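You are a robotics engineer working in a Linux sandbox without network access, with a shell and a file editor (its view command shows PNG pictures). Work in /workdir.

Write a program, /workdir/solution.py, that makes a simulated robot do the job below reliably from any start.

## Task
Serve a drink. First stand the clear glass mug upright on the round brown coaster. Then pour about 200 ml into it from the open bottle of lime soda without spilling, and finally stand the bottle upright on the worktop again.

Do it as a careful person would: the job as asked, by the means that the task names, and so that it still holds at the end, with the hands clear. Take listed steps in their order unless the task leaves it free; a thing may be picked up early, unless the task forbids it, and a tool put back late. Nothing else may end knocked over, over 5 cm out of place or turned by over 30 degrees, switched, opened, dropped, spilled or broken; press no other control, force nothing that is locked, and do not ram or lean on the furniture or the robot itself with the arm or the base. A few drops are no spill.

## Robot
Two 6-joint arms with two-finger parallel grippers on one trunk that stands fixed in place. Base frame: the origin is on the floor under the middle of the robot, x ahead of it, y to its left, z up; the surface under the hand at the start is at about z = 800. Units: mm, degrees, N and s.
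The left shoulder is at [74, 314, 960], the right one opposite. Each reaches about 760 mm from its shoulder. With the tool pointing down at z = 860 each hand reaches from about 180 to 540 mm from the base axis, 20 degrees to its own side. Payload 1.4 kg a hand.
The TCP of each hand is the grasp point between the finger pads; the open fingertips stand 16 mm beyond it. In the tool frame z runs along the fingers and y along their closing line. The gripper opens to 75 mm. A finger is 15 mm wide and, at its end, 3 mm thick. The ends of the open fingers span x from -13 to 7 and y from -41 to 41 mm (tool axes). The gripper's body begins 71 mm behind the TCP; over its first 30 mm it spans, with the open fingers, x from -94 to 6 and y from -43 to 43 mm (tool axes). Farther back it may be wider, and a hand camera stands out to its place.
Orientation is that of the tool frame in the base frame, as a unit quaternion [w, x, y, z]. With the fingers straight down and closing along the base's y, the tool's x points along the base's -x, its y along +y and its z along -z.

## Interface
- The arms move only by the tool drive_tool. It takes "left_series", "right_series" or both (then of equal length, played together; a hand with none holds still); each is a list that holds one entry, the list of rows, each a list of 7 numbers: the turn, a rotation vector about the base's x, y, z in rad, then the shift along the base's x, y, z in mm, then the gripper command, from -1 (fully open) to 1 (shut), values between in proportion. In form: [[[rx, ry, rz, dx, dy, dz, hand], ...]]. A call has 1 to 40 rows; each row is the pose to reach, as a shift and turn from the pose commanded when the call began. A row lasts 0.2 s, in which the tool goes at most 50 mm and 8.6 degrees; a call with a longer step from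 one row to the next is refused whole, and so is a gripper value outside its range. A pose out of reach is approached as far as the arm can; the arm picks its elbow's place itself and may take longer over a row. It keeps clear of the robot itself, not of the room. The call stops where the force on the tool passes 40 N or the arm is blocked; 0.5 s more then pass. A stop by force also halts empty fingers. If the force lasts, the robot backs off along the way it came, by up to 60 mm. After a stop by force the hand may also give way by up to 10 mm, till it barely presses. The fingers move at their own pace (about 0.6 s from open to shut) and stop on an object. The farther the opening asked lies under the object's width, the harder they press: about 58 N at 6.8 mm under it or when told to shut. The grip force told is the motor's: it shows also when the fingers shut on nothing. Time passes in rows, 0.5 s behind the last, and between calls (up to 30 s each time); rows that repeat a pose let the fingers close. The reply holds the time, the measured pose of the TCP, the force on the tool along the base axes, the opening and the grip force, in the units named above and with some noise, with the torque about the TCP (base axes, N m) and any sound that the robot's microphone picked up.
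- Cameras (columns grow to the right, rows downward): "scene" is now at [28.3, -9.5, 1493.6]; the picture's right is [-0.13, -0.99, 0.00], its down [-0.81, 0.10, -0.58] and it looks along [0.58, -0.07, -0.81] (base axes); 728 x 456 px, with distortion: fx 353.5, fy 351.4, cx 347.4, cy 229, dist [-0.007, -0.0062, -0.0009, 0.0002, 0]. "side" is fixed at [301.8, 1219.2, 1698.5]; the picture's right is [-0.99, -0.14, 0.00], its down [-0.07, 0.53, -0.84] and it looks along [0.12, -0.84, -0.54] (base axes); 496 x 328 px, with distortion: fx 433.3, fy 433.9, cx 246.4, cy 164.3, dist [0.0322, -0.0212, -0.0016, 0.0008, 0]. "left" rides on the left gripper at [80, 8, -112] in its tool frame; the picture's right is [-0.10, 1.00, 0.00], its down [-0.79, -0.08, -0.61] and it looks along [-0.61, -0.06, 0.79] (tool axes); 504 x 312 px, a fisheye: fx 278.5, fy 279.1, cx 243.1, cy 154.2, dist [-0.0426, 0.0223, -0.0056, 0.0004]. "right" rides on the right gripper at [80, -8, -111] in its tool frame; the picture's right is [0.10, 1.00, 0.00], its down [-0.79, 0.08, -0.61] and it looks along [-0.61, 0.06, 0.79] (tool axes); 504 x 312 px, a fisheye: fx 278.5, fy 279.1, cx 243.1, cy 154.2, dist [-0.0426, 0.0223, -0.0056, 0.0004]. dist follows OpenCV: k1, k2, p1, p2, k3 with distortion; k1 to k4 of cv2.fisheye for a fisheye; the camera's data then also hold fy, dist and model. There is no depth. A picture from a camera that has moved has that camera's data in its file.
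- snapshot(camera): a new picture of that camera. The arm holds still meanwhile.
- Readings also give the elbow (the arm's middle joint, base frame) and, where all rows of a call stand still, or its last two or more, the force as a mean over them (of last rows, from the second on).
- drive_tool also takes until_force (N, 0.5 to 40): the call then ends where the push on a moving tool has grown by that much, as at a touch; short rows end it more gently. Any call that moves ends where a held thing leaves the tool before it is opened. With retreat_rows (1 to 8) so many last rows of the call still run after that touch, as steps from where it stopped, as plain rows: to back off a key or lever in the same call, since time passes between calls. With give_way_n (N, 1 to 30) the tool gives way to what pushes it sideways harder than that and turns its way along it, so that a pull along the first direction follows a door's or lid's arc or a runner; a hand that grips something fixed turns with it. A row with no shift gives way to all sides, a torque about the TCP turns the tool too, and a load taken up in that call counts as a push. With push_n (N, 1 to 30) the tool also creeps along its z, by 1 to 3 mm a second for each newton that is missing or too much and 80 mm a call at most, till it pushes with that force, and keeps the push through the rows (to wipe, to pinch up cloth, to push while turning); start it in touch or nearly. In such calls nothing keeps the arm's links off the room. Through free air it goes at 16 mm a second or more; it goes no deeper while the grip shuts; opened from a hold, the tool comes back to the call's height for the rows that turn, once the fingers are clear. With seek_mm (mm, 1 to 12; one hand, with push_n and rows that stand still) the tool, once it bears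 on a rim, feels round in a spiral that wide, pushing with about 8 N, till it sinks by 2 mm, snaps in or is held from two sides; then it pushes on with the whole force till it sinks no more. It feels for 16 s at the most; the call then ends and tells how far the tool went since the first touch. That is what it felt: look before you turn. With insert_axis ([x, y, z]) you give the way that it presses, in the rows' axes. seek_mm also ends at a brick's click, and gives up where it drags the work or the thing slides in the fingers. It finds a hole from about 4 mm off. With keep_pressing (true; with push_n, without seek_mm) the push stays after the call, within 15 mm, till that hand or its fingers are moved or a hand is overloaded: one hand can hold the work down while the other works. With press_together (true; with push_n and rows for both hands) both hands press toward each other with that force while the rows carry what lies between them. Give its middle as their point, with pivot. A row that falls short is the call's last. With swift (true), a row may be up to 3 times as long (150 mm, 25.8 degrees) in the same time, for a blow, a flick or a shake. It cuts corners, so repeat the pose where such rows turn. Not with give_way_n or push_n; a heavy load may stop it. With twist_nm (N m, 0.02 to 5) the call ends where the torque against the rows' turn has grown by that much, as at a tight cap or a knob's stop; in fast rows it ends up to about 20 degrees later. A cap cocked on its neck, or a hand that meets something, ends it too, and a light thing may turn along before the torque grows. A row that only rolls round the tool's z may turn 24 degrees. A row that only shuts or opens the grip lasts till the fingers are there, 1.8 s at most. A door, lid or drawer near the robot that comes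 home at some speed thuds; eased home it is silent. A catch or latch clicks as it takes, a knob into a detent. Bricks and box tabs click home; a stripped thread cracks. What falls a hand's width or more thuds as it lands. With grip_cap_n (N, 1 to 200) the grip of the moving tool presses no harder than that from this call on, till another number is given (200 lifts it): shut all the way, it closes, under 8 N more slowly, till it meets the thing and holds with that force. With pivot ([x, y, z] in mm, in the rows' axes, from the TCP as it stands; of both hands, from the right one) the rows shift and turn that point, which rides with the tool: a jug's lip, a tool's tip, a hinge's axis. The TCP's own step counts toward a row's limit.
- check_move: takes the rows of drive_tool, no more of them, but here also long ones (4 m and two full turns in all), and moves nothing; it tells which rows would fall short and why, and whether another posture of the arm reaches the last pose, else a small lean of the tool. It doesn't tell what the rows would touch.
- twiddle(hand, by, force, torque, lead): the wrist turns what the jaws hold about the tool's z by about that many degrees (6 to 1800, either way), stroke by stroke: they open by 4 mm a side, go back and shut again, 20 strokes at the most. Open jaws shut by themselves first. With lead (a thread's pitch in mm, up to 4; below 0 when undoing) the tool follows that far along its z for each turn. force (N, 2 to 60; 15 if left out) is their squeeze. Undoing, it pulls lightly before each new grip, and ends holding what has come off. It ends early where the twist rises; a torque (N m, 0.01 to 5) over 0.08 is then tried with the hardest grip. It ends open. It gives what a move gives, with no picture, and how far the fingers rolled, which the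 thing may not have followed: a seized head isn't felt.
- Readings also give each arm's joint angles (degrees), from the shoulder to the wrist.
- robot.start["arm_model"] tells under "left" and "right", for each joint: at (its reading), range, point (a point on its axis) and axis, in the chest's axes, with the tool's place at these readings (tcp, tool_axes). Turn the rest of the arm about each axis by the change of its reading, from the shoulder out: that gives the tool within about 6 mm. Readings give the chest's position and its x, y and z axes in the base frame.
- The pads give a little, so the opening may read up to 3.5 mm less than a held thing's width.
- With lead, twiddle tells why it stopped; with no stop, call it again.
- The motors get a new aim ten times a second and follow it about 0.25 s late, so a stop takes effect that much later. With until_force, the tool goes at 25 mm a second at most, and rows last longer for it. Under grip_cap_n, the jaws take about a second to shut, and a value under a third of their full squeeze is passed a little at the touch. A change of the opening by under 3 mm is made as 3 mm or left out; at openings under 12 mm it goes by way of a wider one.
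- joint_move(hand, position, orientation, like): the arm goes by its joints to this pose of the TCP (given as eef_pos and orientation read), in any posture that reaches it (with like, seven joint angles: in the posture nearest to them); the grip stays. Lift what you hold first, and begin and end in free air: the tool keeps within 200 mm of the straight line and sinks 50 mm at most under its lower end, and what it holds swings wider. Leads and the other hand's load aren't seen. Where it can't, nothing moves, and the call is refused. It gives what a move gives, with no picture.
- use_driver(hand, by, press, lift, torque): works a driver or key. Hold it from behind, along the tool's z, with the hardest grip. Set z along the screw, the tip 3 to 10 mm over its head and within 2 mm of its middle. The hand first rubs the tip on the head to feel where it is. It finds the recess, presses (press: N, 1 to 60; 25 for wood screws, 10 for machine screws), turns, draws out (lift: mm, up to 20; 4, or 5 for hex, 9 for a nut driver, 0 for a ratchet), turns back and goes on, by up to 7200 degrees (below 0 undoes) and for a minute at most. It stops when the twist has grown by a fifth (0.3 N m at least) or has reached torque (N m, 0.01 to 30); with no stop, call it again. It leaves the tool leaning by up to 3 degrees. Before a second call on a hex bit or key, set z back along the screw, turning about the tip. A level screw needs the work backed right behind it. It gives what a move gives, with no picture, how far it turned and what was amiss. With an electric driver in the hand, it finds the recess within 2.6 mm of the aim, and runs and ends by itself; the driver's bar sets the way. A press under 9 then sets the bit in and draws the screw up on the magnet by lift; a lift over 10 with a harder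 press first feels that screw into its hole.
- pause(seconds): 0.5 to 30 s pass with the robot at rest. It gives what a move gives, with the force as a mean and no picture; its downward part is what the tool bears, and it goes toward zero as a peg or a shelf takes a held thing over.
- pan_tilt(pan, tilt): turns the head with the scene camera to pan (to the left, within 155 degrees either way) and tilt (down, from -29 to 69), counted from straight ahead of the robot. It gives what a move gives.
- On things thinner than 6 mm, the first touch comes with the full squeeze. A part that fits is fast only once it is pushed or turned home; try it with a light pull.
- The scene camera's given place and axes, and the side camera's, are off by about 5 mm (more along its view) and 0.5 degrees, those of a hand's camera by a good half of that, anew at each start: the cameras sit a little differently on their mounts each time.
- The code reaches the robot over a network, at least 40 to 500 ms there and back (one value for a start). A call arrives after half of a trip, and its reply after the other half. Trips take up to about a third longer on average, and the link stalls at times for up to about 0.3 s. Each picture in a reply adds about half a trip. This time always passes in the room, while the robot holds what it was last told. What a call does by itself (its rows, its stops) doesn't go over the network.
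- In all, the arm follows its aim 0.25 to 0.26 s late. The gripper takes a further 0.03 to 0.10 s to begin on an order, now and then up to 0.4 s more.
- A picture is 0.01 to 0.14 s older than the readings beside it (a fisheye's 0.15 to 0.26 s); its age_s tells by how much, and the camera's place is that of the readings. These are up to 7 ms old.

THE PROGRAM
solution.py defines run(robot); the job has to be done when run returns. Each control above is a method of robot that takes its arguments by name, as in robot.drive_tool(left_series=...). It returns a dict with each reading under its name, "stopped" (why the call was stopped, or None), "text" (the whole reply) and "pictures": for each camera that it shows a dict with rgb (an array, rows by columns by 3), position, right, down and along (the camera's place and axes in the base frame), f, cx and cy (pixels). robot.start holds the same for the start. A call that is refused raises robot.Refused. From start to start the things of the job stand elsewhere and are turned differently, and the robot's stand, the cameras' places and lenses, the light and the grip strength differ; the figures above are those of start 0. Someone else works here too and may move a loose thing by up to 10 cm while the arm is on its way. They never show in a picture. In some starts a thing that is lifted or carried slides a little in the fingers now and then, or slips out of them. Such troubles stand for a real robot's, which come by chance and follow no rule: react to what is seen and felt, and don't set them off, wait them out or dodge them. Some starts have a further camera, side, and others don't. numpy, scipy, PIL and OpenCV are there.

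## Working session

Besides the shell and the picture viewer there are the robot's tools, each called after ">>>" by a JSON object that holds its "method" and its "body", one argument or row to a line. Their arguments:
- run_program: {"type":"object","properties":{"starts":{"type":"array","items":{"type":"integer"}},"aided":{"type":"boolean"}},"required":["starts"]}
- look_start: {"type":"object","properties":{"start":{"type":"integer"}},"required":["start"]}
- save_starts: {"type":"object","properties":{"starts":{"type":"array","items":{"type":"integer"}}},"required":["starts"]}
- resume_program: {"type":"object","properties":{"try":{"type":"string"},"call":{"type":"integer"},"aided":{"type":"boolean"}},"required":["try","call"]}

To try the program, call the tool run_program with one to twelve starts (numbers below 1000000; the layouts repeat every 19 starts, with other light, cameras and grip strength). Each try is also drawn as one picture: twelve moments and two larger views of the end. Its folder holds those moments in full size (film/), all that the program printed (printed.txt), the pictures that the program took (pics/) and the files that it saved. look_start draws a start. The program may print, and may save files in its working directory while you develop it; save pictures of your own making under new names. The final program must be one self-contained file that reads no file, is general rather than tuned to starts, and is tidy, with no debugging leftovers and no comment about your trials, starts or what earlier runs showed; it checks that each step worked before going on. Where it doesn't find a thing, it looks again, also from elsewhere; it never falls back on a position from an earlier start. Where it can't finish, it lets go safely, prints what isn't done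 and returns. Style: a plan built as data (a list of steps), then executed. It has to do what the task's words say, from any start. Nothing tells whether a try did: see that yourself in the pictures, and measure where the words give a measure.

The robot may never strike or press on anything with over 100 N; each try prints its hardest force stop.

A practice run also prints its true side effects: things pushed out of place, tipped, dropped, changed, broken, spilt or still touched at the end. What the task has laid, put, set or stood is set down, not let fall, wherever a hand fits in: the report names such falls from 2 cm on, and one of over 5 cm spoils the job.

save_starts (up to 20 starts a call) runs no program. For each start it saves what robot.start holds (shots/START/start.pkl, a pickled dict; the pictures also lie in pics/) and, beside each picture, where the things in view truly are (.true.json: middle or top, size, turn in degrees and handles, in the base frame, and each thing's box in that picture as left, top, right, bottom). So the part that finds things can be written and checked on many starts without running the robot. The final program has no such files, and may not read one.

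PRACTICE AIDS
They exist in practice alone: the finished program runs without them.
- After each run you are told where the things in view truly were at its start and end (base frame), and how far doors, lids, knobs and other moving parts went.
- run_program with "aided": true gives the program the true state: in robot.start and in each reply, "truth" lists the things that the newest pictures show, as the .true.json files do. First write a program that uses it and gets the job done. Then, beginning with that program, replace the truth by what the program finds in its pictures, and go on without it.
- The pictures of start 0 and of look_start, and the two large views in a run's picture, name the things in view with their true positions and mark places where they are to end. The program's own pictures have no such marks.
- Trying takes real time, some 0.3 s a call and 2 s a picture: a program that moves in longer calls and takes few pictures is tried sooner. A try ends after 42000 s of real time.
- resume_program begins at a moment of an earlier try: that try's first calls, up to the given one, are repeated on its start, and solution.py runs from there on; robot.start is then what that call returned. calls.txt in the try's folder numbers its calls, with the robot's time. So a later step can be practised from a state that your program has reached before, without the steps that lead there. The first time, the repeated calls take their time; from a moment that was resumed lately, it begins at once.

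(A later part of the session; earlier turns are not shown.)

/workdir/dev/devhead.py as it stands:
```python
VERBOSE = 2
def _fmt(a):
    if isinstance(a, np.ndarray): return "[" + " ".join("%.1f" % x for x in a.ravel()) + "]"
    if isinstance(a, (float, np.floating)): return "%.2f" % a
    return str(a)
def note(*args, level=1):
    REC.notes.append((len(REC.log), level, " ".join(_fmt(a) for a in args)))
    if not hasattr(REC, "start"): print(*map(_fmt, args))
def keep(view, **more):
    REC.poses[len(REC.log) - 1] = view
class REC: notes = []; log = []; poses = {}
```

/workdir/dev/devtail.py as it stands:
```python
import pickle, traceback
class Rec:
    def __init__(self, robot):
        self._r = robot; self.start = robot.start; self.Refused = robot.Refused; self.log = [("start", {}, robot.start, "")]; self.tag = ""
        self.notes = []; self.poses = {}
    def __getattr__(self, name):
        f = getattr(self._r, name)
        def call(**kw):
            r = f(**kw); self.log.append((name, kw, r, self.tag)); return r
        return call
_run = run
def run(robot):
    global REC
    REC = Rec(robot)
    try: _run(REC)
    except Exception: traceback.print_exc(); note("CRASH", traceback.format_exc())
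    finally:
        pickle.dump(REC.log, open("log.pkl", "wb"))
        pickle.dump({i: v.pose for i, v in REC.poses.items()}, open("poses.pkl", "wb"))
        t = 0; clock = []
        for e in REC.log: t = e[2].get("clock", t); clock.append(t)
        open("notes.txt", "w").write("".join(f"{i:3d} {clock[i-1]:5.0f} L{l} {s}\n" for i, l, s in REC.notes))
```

```bash
cd /workdir/dev; ls; wc -l p/*; cat mk.sh; cat p/a_geometry.py p/b_camera.py
```

```text
a1.py
a2.py
a3.py
a4.py
a5.py
base.py
devhead.py
devtail.py
e1.py
e2.py
e3.py
kin.py
lib.py
lib0.py
m1.png
m2.png
m3.png
mk.sh
mont.py
p
pp.sh
rec.py
reg.py
see.py
simple.py
t_reach.py
t_scene.py
tab.py
util.py
v1.py
x1.py
  108 p/a_geometry.py
  142 p/b_camera.py
  160 p/c_seeing.py
  171 p/d_arm.py
   71 p/e_clear.py
  456 p/f_job.py
 1108 total
#!/bin/bash
cd /workdir/dev
cat p/[a-e]_*.py devhead.py > lib.py
if [ "$1" = final ]; then cat p/*.py | grep -v '#dev$' > ../solution.py; else cat p/*.py devhead.py devtail.py $1 > ../solution.py; cat p/*.py devhead.py > lib.py; fi
python -m py_compile ../solution.py
"""Serve a drink: stand the mug on the coaster, pour 200 ml of soda into it, stand the bottle back.

The left hand carries the mug by its wall and then watches the level; the right hand pours.
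Lengths are in mm, angles in degrees, and poses are 4 x 4 matrices in the frame of the head camera's
first picture, to which every other picture is aligned by the pattern of the worktop.
"""
import math
from collections import namedtuple

import cv2
import numpy as np
from scipy import ndimage, optimize
from scipy.spatial.transform import Rotation

SERVING = 200.0  # ml
TOP = 800.0  # height of the worktop
UP = np.array([0.0, 0.0, 1.0])

# The things, as rows of (height, radius).
COASTER_RADIUS, COASTER_HEIGHT = 50.0, 6.0
MUG_OUTSIDE = np.array([[0, 31.5], [6, 34.0], [16, 36.6], [29, 38.4], [43, 39.9], [94, 40.2]])
MUG_HEIGHT, MUG_WALL_RADIUS = 94.0, 38.5
BOTTLE_OUTSIDE = np.array([[0, 29], [6, 32], [142, 32], [150, 31], [160, 28.5], [170, 24.5], [180, 19.5],
                           [190, 14.5], [195, 13.5], [214, 13.5]])
BOTTLE_HEIGHT, BOTTLE_RADIUS, MOUTH_RADIUS = 214.0, 32.2, 12.0
LABEL = (80.0, 94.0, 136.5, 141.0)  # edges of its two purple bands
NECK_RING = (196.0, 15.5)


class Trouble(Exception):
    """A step did not work."""


def require(condition, complaint):
    if not condition:
        raise Trouble(complaint)


# ---------------------------------------------------------------- geometry

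def length(v):
    return np.linalg.norm(v, axis=-1)


def unit(v):
    v = np.asarray(v, float)
    return v / length(v)[..., None]


def turn(axis, degrees):
    return Rotation.from_rotvec(unit(axis) * math.radians(degrees)).as_matrix()


def rotvec(R):
    return Rotation.from_matrix(R).as_rotvec()


def pose(R, p):
    T = np.eye(4)
    T[:3, :3], T[:3, 3] = R, p
    return T


def shifted(T, by):
    return pose(T[:3, :3], T[:3, 3] + by)


def apply(T, points):
    return np.asarray(points, float) @ T[:3, :3].T + T[:3, 3]


def blend(A, B, share):
    R = Rotation.from_rotvec(share * rotvec(B[:3, :3] @ A[:3, :3].T)).as_matrix() @ A[:3, :3]
    return pose(R, A[:3, 3] + share * (B[:3, 3] - A[:3, 3]))


def steps_between(A, B, mm, degrees):
    angle = math.degrees(length(rotvec(B[:3, :3] @ A[:3, :3].T)))
    return max(length(B[:3, 3] - A[:3, 3]) / mm, angle / degrees)


def eased(n):
    """n shares of a way that starts and ends slowly."""
    s = np.arange(1, n + 1) / n
    return s * s * (3 - 2 * s)


def aim(heading, pitch):
    """The tool pointing down, then swung up by pitch toward the heading."""
    return turn(UP, heading) @ turn([0, 1, 0], 180 - pitch)


def along(heading):
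    return np.array([math.cos(math.radians(heading)), math.sin(math.radians(heading)), 0.0])


def bearing(v):
    return math.degrees(math.atan2(v[1], v[0]))


def at_height(xy, z):
    return np.concatenate([xy[..., :2], np.full(xy.shape[:-1] + (1,), z)], -1)


def apart(a, b):
    return length(a[..., :2] - b[..., :2])


# ---------------------------------------------------------------- cameras

def blur(image, sigma):
    return cv2.GaussianBlur(image, (0, 0), sigma)


def sample(image, pixels):
    """The image's values at any array of pixels; zero outside."""
    flat = np.asarray(pixels, np.float32).reshape(-1, 2)
    grid = np.resize(flat, (-(-len(flat) // 1024), 1024, 2))
    return cv2.remap(image, grid, None, cv2.INTER_LINEAR).ravel()[:len(flat)].reshape(pixels.shape[:-1])


class View:
    """A picture with its camera's pose and lens, and with maps of the colours that matter."""

    def __init__(self, picture):
        axes = np.column_stack([picture[k] for k in ("right", "down", "along")])
        self.pose = pose(Rotation.from_matrix(axes).as_matrix(), picture["position"])
        self.focal = np.array([picture["f"], picture.get("fy", picture["f"])], float)
        self.centre = np.array([picture["cx"], picture["cy"]], float)
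        self.dist = np.asarray(picture.get("dist", np.zeros(5)), float)
        self.fisheye = picture.get("model") == "fisheye"
        rgb = np.asarray(picture["rgb"], np.float32)
        self.grey = rgb.mean(2)
        smooth = blur(self.grey, 2)
        worktop = rgb[smooth <= np.percentile(smooth, 35)].mean(0) + 1e-3
        r, g, b = cv2.split(rgb * (worktop.mean() / worktop))
        total = blur(r + g + b, 0.6) + 2 * worktop.mean()
        self.light = np.log(total / (5 * worktop.mean()))
        self.green = blur(g - (r + b) / 2, 0.7) / total
        self.purple = np.maximum(blur(np.minimum(r - g, b - g), 0.5), 0) / 30
        self.brown = np.maximum(blur(np.minimum(r - b, 2.5 * np.minimum(r - g, g - b)), 0.5), 0) / 40
        self.tan = 40 * self.brown / total
        self.white = np.minimum(np.minimum(r, g), b) / 100

    @property
    def eye(self):
        return self.pose[:3, 3]

    def scale(self, point):
        """Pixels per mm at a point."""
        return self.focal[0] / length(point - self.eye)

    def project(self, points):
        q, k = (points - self.eye) @ self.pose[:3, :3], self.dist
        if self.fisheye:
            r = np.hypot(q[..., 0], q[..., 1]) + 1e-9
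            angle = np.minimum(np.arctan2(r, q[..., 2]), 1.6)
            s = angle * angle
            xy = q[..., :2] * (angle * (1 + s * (k[0] + s * (k[1] + s * (k[2] + s * k[3])))) / r)[..., None]
        else:
            x, y = (np.clip(q[..., i] / np.maximum(q[..., 2], 1.0), -1.6, 1.6) for i in (0, 1))
            s = x * x + y * y
            radial = 1 + s * (k[0] + s * (k[1] + s * k[4]))
            xy = np.stack([x * radial + 2 * k[2] * x * y + k[3] * (s + 2 * x * x),
                           y * radial + 2 * k[3] * x * y + k[2] * (s + 2 * y * y)], -1)
        return xy * self.focal + self.centre

    def beside(self, image, curves, *offsets):
        """The image's values along curves, so many pixels to the left of their run."""
        pixels = self.project(curves)
        run = np.gradient(pixels, axis=-2) + 1e-9
        left = unit(np.stack([run[..., 1], -run[..., 0]], -1))
        inside = ((pixels > 3) & (pixels < np.array(image.shape[::-1]) - 4)).all(-1)
        return [sample(image, pixels + offset * left) * inside for offset in offsets]

    def edge(self, image, curves, width):
        left, right = self.beside(image, curves, width, -width)
        return left - right

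    def ridge(self, image, curves, width):
        left, middle, right = self.beside(image, curves, width, 0, -width)
        return middle - (left + right) / 2


class WorktopMap:
    """The mottling of the worktop as seen from above, by which other views are aligned."""
    STEP = 2.0
    POINTS = at_height(np.moveaxis(np.mgrid[200:1000:STEP, -640:720:STEP], 0, -1), TOP)

    def __init__(self, view):
        self.pattern = self.mottling(view)[0]

    def mottling(self, view):
        flat = sample(blur(view.grey, 0.8) + 1, view.project(self.POINTS))
        valid = (flat > 1) & (unit(view.eye - self.POINTS)[..., 2] > 0.3)
        if valid.any():
            valid = ndimage.binary_erosion(valid & (flat < 2.2 * np.percentile(flat[valid], 20)), iterations=3)
        weight = valid.astype(np.float32)

        def mean(image, sigma):
            return blur(image * weight, sigma) / (blur(weight, sigma) + 1e-3)

        band = mean(flat, 1.3) - mean(flat, 8)
        return np.clip(band / (np.sqrt(mean(band * band, 15)) + 0.1), -2.5, 2.5) * weight, valid

    def rays(self, view, spacing):
        band, valid = (a[::spacing, ::spacing] for a in self.mottling(view))
        return self.POINTS[::spacing, ::spacing][valid] - view.eye, band[valid]

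    def read(self, pattern, eye, rays):
        xy = eye[..., :2] + rays[..., :2] * ((TOP - eye[..., 2]) / np.minimum(rays[..., 2], -1))[..., None]
        return sample(pattern, ((xy - self.POINTS[0, 0, :2]) / self.STEP)[..., ::-1])

    def align(self, view, within):
        """Corrects the view's pose by up to so many degrees; tells whether the patterns matched."""
        given, soft = view.pose, blur(self.pattern, 2.0)
        rays, values = self.rays(view, 5)
        if len(values) < 150:
            return False
        angles = np.radians(np.arange(-within, within + 0.1, 1.5))
        turns = Rotation.from_rotvec(np.stack(np.meshgrid(*[angles] * 3), -1).reshape(-1, 3)).as_matrix()
        ahead = 130 * given[:3, 2]
        eyes = view.eye + ahead - turns @ ahead
        turned = rays.astype(np.float32) @ turns.transpose(0, 2, 1).astype(np.float32)
        best = np.argmax(self.read(soft, eyes[:, None].astype(np.float32), turned) @ values)
        view.pose = pose(turns[best] @ given[:3, :3], eyes[best])
        for pattern in (1.3 * soft, self.pattern, self.pattern):
            rays, values = self.rays(view, 2)

            def misfit(x):
                found = self.read(pattern, view.eye + x[3:], Rotation.from_rotvec(x[:3] / 200).apply(rays))
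                return np.r_[0.8 * found - values, x / 3]

            def slopes(x):
                return np.column_stack([misfit(x + step) - misfit(x - step) for step in np.eye(6) / 2])

            x = optimize.least_squares(misfit, np.zeros(6), slopes, loss="cauchy", f_scale=0.8, x_scale=5.0,
                                       max_nfev=15).x
            view.pose = pose(Rotation.from_rotvec(x[:3] / 200).as_matrix() @ view.pose[:3, :3], view.eye + x[3:])
        rays, values = self.rays(view, 2)
        found = self.read(self.pattern, view.eye, rays)
        shared = found != 0
        likeness = np.corrcoef(found[shared], values[shared])[0, 1] if shared.sum() > 300 else 0.0
        matched = likeness > 0.3 and likeness * math.sqrt(shared.sum()) > 30
        note("align", round(likeness, 2), shared.sum(), matched)  #dev
        if not matched:
            view.pose = given
        return matched
```

```bash
cd /workdir/dev; cat p/c_seeing.py p/d_arm.py
```

```text
# ---------------------------------------------------------------- finding things

class Outlines:
    """The visible curves of a round body, for many trial poses at once. Angle 0 faces the camera."""

    def __init__(self, view, feet, axes):
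        self.feet, self.axes = feet[:, None], np.broadcast_to(axes, feet.shape)[:, None]
        to_eye = view.eye - self.feet
        self.eye_height = (to_eye * self.axes).sum(-1)
        across = to_eye - self.eye_height[..., None] * self.axes
        self.eye_distance, self.near = length(across), unit(across)
        self.right = np.cross(self.axes, self.near)
        self.scale = view.scale((self.feet + 60 * self.axes).mean((0, 1)))

    def at(self, z, radius, angle):
        z, radius, angle = (np.asarray(a, float)[..., None] for a in (z, radius, angle))
        return self.feet + z * self.axes + radius * (np.cos(angle) * self.near + np.sin(angle) * self.right)

    def arc(self, z, radius, start, end, n=20):
        return self.at(z, radius, np.radians(np.linspace(start, end, n)))

    def flank(self, profile, low, high, side, n=14):
        z = np.linspace(low, high, n)[::side]
        below, radius, above = (np.interp(z + dz, *profile.T) for dz in (-3, 0, 3))
        cosine = (radius + (above - below) / 6 * (self.eye_height - z)) / self.eye_distance
        return self.at(z, radius, side * np.arccos(np.clip(cosine, -0.9, 0.9)))


def squashed(values):
    """The mean along each curve, with no single value counting for more than 1."""
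    return (values / np.sqrt(1 + values * values)).mean(-1)


def coaster_score(view, shape, soft):
    width = 1.5 + soft
    brown = blur(view.brown, 0.5 * width)
    edges = shape.arc(1, COASTER_RADIUS, -85, 85), shape.arc(COASTER_HEIGHT, COASTER_RADIUS, 95, 265)
    return np.mean([squashed(view.edge(brown, curve, width)) for curve in edges], 0)


def mug_score(view, shape, soft):
    """Glass is a little lighter than the worktop behind it and paler than the coaster; its rim is a fine line."""
    width = max(1.3, 1.6 * shape.scale) + soft
    light, tan = blur(view.light, 0.45 * width), blur(view.tan, 0.45 * width)
    parts = []
    for curve in (shape.flank(MUG_OUTSIDE, 8, 88, 1), shape.flank(MUG_OUTSIDE, 8, 88, -1),
                  shape.arc(2, 32.2, -75, 75, 14), shape.arc(MUG_HEIGHT - 1, 40, 95, 265)):
        within, without = view.beside(tan, curve, width, -width)
        on_coaster = np.clip(np.maximum(within, without) / 0.04 - 0.5, 0, 1)
        parts.append((on_coaster * np.tanh((without - within) / 0.03)
                      + (1 - on_coaster) * np.tanh(view.edge(light, curve, width) / 0.1)).mean(1))
    for start in (-90, 90):
        rim = shape.arc(MUG_HEIGHT - 1.5, MUG_WALL_RADIUS, start, start + 180)
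        parts.append(np.tanh(np.abs(view.ridge(light, rim, 1.3 * width)) / 0.05).mean(1))
    inside = view.beside(light, shape.at(np.linspace(50, 85, 12), 25, np.tile([-1.5, 3.1, 1.5], 4)), 0)[0]
    return np.mean(parts, 0) - np.clip(np.median(inside, 1) - 0.8, 0, 1)


def label_score(view, shape, soft):
    """The bottle from afar, by the purple and white of its label."""
    width = 1.3 + soft
    purple, white = blur(view.purple, 0.5 * width), blur(view.white, 0.5 * width)
    parts = [sign * squashed(view.edge(purple, shape.arc(z, BOTTLE_RADIUS, -68, 68, 16), width))
             for z, sign in zip(LABEL, (1, -1, 1, -1))]
    for image, low, high in ((purple, *LABEL[:2]), (white, *LABEL[1:3])):
        parts.append(sum(squashed(view.edge(image, shape.flank(BOTTLE_OUTSIDE, low + 2, high - 2, side, 8), width))
                         for side in (1, -1)))
    parts.append(2 * squashed(view.ridge(white, shape.arc(*NECK_RING, -100, 100), max(4 * shape.scale, 1.5) + soft)))
    return np.mean(parts, 0)


def bottle_score(view, shape, soft):
    """The bottle from close by: the label's bands, both flanks and the white ring on the neck."""
    width = 1.2 + soft
    light, green = blur(view.light, 0.4 * width), blur(view.green, 0.4 * width)
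    parts = []
    for z, sign, colour in zip(LABEL, (-1, 1, -1, 1), (1, 0.5, 0.5, 1)):
        band = shape.arc(z, BOTTLE_RADIUS, -70, 70)
        parts.append(sign * (squashed(view.edge(light, band, width) / 0.5)
                             + colour * squashed(view.edge(green, band, width) / 0.06)))
    for low, high in ((55, 140), (142, 190)):
        for side in (1, -1):
            flank = shape.flank(BOTTLE_OUTSIDE, low, high, side, 16)
            parts.append(squashed(np.hypot(view.edge(light, flank, width) / 0.4, view.edge(green, flank, width) / 0.04)))
    parts.append(squashed(view.ridge(light, shape.arc(*NECK_RING, -100, 100), max(3.5 * shape.scale, 1.5) + soft) / 0.3))
    return np.mean(parts, 0)


def ring_score(view, shape, soft):
    """The white ring on the bottle's neck, seen from the mouth's side."""
    width = max(2.6 * shape.scale, 1.5) + soft
    ring = shape.arc(NECK_RING[0], NECK_RING[1] - 0.7, 0, 350, 36)
    return squashed(view.ridge(blur(view.white, 0.3 * width), ring, width) / 0.25)


def climb(score, spread, rounds, n):
    """The cross-entropy method round zero; score(trials, soft) is asked for ever sharper answers."""
    random = np.random.default_rng(0)
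    x, scatter = np.zeros(len(spread)), np.diag(np.square(spread)).astype(float)
    for k in range(rounds):
        trials = np.vstack([x, random.multivariate_normal(x, scatter, n, check_valid="ignore")])
        best = trials[np.argsort(-score(trials, max(0.0, 1 - k / (0.6 * rounds))))[:n // 7]]
        scatter = 0.25 * scatter + 0.75 * (best - x).T @ (best - x) / len(best)
        x = best.mean(0)
    return x, float(score(x[None], 0.0)[0])


def fit(clues, body, mm, degrees=0.0, middle=0.0, soft=2.0):
    """The pose near body that does best by all (view, score) clues, and its score. It tips about middle."""
    def placed(x):
        axes = unit(np.column_stack([np.radians(x[:, 3:]), np.ones(len(x))])) @ body[:3, :3].T
        return body[:3, 3] + middle * (body[:3, 2] - axes) + x[:, :3], axes

    def total(x, share):
        return np.mean([score(view, Outlines(view, *placed(x)), soft * share) for view, score in clues], 0)

    spread = np.r_[np.broadcast_to(mm, 3), degrees, degrees]
    x, value = climb(total, spread, *((14, 200) if degrees else (8, 80)))
    (foot,), (axis,) = placed(x[None])
    return pose(Rotation.from_rotvec(np.cross(body[:3, 2], axis)).as_matrix() @ body[:3, :3], foot), value


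def standing(foot):
    return pose(np.eye(3), foot)


def search(view, score, near, within, avoid=()):
    """Where a thing stands best within so many mm of a place and off the avoided places, and its score."""
    spacing = np.clip(2.6 / view.scale(near), 3.0, 6.0)
    offsets = np.moveaxis(np.mgrid[-within:within:spacing, -within:within:spacing], 0, -1)
    feet = at_height(near[:2] + offsets, near[2])
    free = (length(offsets) < within) & (feet[..., 0] > 250) & (feet[..., 0] < 760)
    for place, radius in avoid:
        free &= apart(feet, place) > radius
    values = np.full(free.shape, -1.0)
    values[free] = score(view, Outlines(view, feet[free], UP), 0.4 * spacing * view.scale(near))
    peaks = free & (values == ndimage.maximum_filter(values, 9))
    fits = [fit([(view, score)], standing(foot), (3, 3, 0), soft=0.6)
            for foot in feet[peaks][np.argsort(-values[peaks])[:3]]]
    body, value = max(fits, key=lambda found: found[1])
    return body[:3, 3], value


def handle_bearing(view, foot):
    """The direction in which the mug's handle stands out as a light loop."""
    bearings = np.arange(0, 360, 6.0)
    t = np.linspace(0.25, math.pi - 0.25, 16)[:, None]
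    loops = np.array([foot + (42 + 32 * np.sin(t) ** 0.7) * along(b) + (56 + 23 * np.cos(t)) * UP for b in bearings])
    scale = view.scale(foot + 56 * UP)
    glints = blur(np.abs(blur(view.light, 0.8 * scale) - blur(view.light, 2.5 * scale)), 1.5 * scale)
    values = squashed(view.beside(glints, loops, 0)[0] / 0.05)
    body = view.project(Outlines(view, foot[None], UP).at(np.repeat([5, MUG_HEIGHT], 24), np.repeat([36, 43], 24),
                                                          np.radians(np.arange(48) * 15.0))[0])
    outside = np.ones_like(glints)
    cv2.fillConvexPoly(outside, cv2.convexHull(np.rint(body).astype(np.int32)), 0)
    shown = view.beside(outside, loops, 0)[0]
    values = squashed((view.beside(glints, loops, 0)[0] - 0.02) * shown / 0.04)
    return bearings[np.argmax(values)], values.max()


# ---------------------------------------------------------------- arms

class Chain:
    """The kinematics of one arm, in radians."""
    MARGINS = np.radians([[10, -10], [10, -10], [24, -8], [6, -6], [12, -12], [8, -8]])

    def __init__(self, start, side):
        model = start["arm_model"][side]
        joints = [i for i, axis in enumerate(model["axis"]) if np.any(axis)]
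        chest = pose(np.array(start["chest axes"], float).T, start["chest position"])
        self.home, self.limits = np.radians(model["at"])[joints], np.radians(model["range"])[joints]
        self.points = apply(chest, np.array(model["point"])[joints])
        self.axes = unit(np.array(model["axis"])[joints] @ chest[:3, :3].T)
        self.tool = chest @ pose(Rotation.from_matrix(np.array(model["tool_axes"]).T).as_matrix(), model["tcp"])

    def forward(self, q):
        """The tool's pose, and each joint's place and axis."""
        T, points, axes = np.eye(4), [], []
        turns = Rotation.from_rotvec(self.axes * (q - self.home)[:, None]).as_matrix()
        for R, point, axis in zip(turns, self.points, self.axes):
            points.append(apply(T, point))
            axes.append(T[:3, :3] @ axis)
            T = T @ pose(R, point - R @ point)
        return T @ self.tool, np.array(points), np.array(axes)

    def solve(self, target, q, limits=None):
        """The joint angles near q for a tool pose, and whether they reach it."""
        for _ in range(25):
            T, points, axes = self.forward(q)
            miss = np.r_[target[:3, 3] - T[:3, 3], 200 * rotvec(target[:3, :3] @ T[:3, :3].T)]
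            if length(miss) < 0.05:
                break
            J = np.vstack([np.cross(axes, T[:3, 3] - points).T, 200 * axes.T])
            move = J.T @ np.linalg.solve(J @ J.T + 25 * np.eye(6), miss)
            q = np.clip(q + move * min(1, 0.4 / np.abs(move).max()), *(self.limits if limits is None else limits).T)
        return q, length(miss) < 1

    def reaches(self, path):
        q = self.home
        for target in path:
            q, reached = self.solve(target, q, self.limits + self.MARGINS)
            if not reached:
                return False
        return True


Load = namedtuple("Load", "weight centre")  # N, and the centre of mass in the tool's frame
NO_LOAD = Load(0.0, np.zeros(3))


class Arm:
    """One arm with soft joints: commands lead the goal by the joints' sag and friction."""
    STIFFNESS = np.array([80, 80, 80, 10, 10, 10]) * 1000.0  # N mm / rad
    FRICTION = np.radians([0.3, 0.35, 0.4, 0.45, 0.2, 0.1])
    OPEN = 75.0

    def __init__(self, robot, side):
        self.robot, self.side = robot, side
        self.chain = Chain(robot.start, side)
        self.shoulder = self.chain.points[0]
        self.take(robot.start)
        self.command, self.q = self.reading, self.chain.home
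        self.mount = np.linalg.inv(self.reading) @ View(robot.start["pictures"][side]).pose
        self.twist, self.shift = np.eye(3), np.zeros(3)  # from the reading to the true pose
        self.lead, self.trim = np.zeros(6), np.zeros(6)
        self.opening, self.load = self.OPEN, NO_LOAD

    def take(self, reply):
        w, x, y, z = reply[self.side + "_orientation"]
        self.reading = pose(Rotation.from_quat([x, y, z, w]).as_matrix(), reply[self.side + "_eef_pos"])
        self.gap = reply[self.side + "_finger_gap"]

    @property
    def pose(self):
        return pose(self.reading[:3, :3] @ self.twist, self.reading[:3, 3] + self.shift)

    def as_read(self, T):
        return pose(T[:3, :3] @ self.twist.T, T[:3, 3] - self.shift)

    def reaches(self, *path):
        return self.chain.reaches([self.as_read(T) for T in path])

    def heading_to(self, point):
        return bearing(point - self.shoulder)

    def look(self, worktop=None):
        """A picture from the hand; aligned with the worktop, it tells where the hand truly is."""
        view = View(self.robot.snapshot(camera=self.side)["pictures"][self.side])
        view.pose = self.pose @ self.mount
        if worktop and worktop.align(view, within=3 if self.shift.any() else 9):
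            true = view.pose @ np.linalg.inv(self.mount)
            self.twist, self.shift = self.reading[:3, :3].T @ true[:3, :3], true[:3, 3] - self.reading[:3, 3]
            note(self.side, "twist", np.degrees(rotvec(self.twist)), "shift", self.shift)  #dev
        keep(view)  #dev
        return view

    def drive(self, commands, **options):
        """Plays commanded poses, one a row."""
        rows = []
        for before, after in zip([self.command] + commands, commands):
            n = math.ceil(steps_between(before, after, 45, 8) + 1e-6)
            rows += [blend(before, after, (k + 1) / n) for k in range(n)]
        grip = 1 - 2 * self.opening / self.OPEN
        for first in range(0, len(rows), 40):
            part, origin = rows[first:first + 40], self.command
            series = [[*rotvec(T[:3, :3] @ origin[:3, :3].T).tolist(), *(T[:3, 3] - origin[:3, 3]).tolist(), grip]
                      for T in part]
            reply = self.robot.drive_tool(**{self.side + "_series": [series]}, **options)
            self.take(reply)
            self.command = self.reading if reply["stopped"] else part[-1]
            require(not reply["stopped"], reply["stopped"])

    def follow(self, path, borne=1.0):
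        """Moves through true poses, bearing these shares of the load."""
        q, commands = self.chain.solve(self.reading, self.q)[0], []
        for goal, share in zip(path, np.broadcast_to(borne, len(path))):
            before, q = q, self.chain.solve(self.as_read(goal), q)[0]
            self.lead = np.clip(self.lead + 2 * (q - before), -self.FRICTION, self.FRICTION)
            T, points, axes = self.chain.forward(q)
            torque = self.load.weight * np.cross(axes, apply(T, self.load.centre) - points)[:, 2]
            commands.append(self.chain.forward(q + self.lead + share * (torque / self.STIFFNESS + self.trim))[0])
        self.q = q
        self.drive(commands)
        note(self.side, "err", self.pose[:3, 3] - path[-1][:3, 3], np.degrees(rotvec(self.pose[:3, :3] @ path[-1][:3, :3].T)), "trim", np.degrees(self.trim), level=2)  #dev

    def line_to(self, goal, speed, bow=np.zeros(3)):
        """The path to a goal at up to speed mm a row, bowed out by a vector in its middle."""
        start = self.pose
        n = int(1.5 * (steps_between(start, goal, speed, speed / 5) + 2 * length(bow) / speed)) + 1
        return [shifted(blend(start, goal, s), 4 * s * (1 - s) * bow) for s in eased(n)]

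    def move(self, goal, speed=30):
        if self.load is NO_LOAD:
            self.trim = np.zeros(6)
        self.follow(self.line_to(goal, speed))

    def settle(self, goal, within):
        """Takes out what is left of the way to a goal in free air."""
        for _ in range(3):
            if steps_between(self.pose, goal, within, within / 2) < 1:
                break
            wanted, reached = (self.chain.solve(T, self.q)[0] for T in (self.as_read(goal), self.reading))
            self.trim += np.clip(0.8 * (wanted - reached), -0.02, 0.02)
            self.follow([blend(self.pose, goal, 0.5), goal])

    def fingers(self, opening, **options):
        self.opening = opening
        self.drive([self.command] * 4, **options)

    def lift(self, load, height):
        """Takes up the load's weight where it stands, then raises it."""
        start = self.pose
        self.load, self.trim = load, np.zeros(6)
        self.follow([shifted(start, s * height * UP) for s in np.r_[0, 0, eased(6)]], np.r_[0.4, 0.8, np.ones(6)])
        self.settle(shifted(start, height * UP), 4)

    def set_down(self, rest):
        """Lowers the load to about this pose of the tool, till the surface below bears it."""
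        way = self.line_to(rest, 5)
        fading = 1 - eased(8)
        self.follow(way + [shifted(rest, -5 * (1 - s) * UP) for s in fading], np.r_[np.ones(len(way)), fading])
        self.load, self.trim = NO_LOAD, np.zeros(6)
        for _ in range(3):
            hanging = self.pose[2, 3] < rest[2, 3] - 6
            rest = pose(rest[:3, :3], at_height(self.pose[:3, 3], self.pose[2, 3] - 3))
            self.move(rest, 5)
            if not hanging:
                return
        raise Trouble("nothing bears the load")
```

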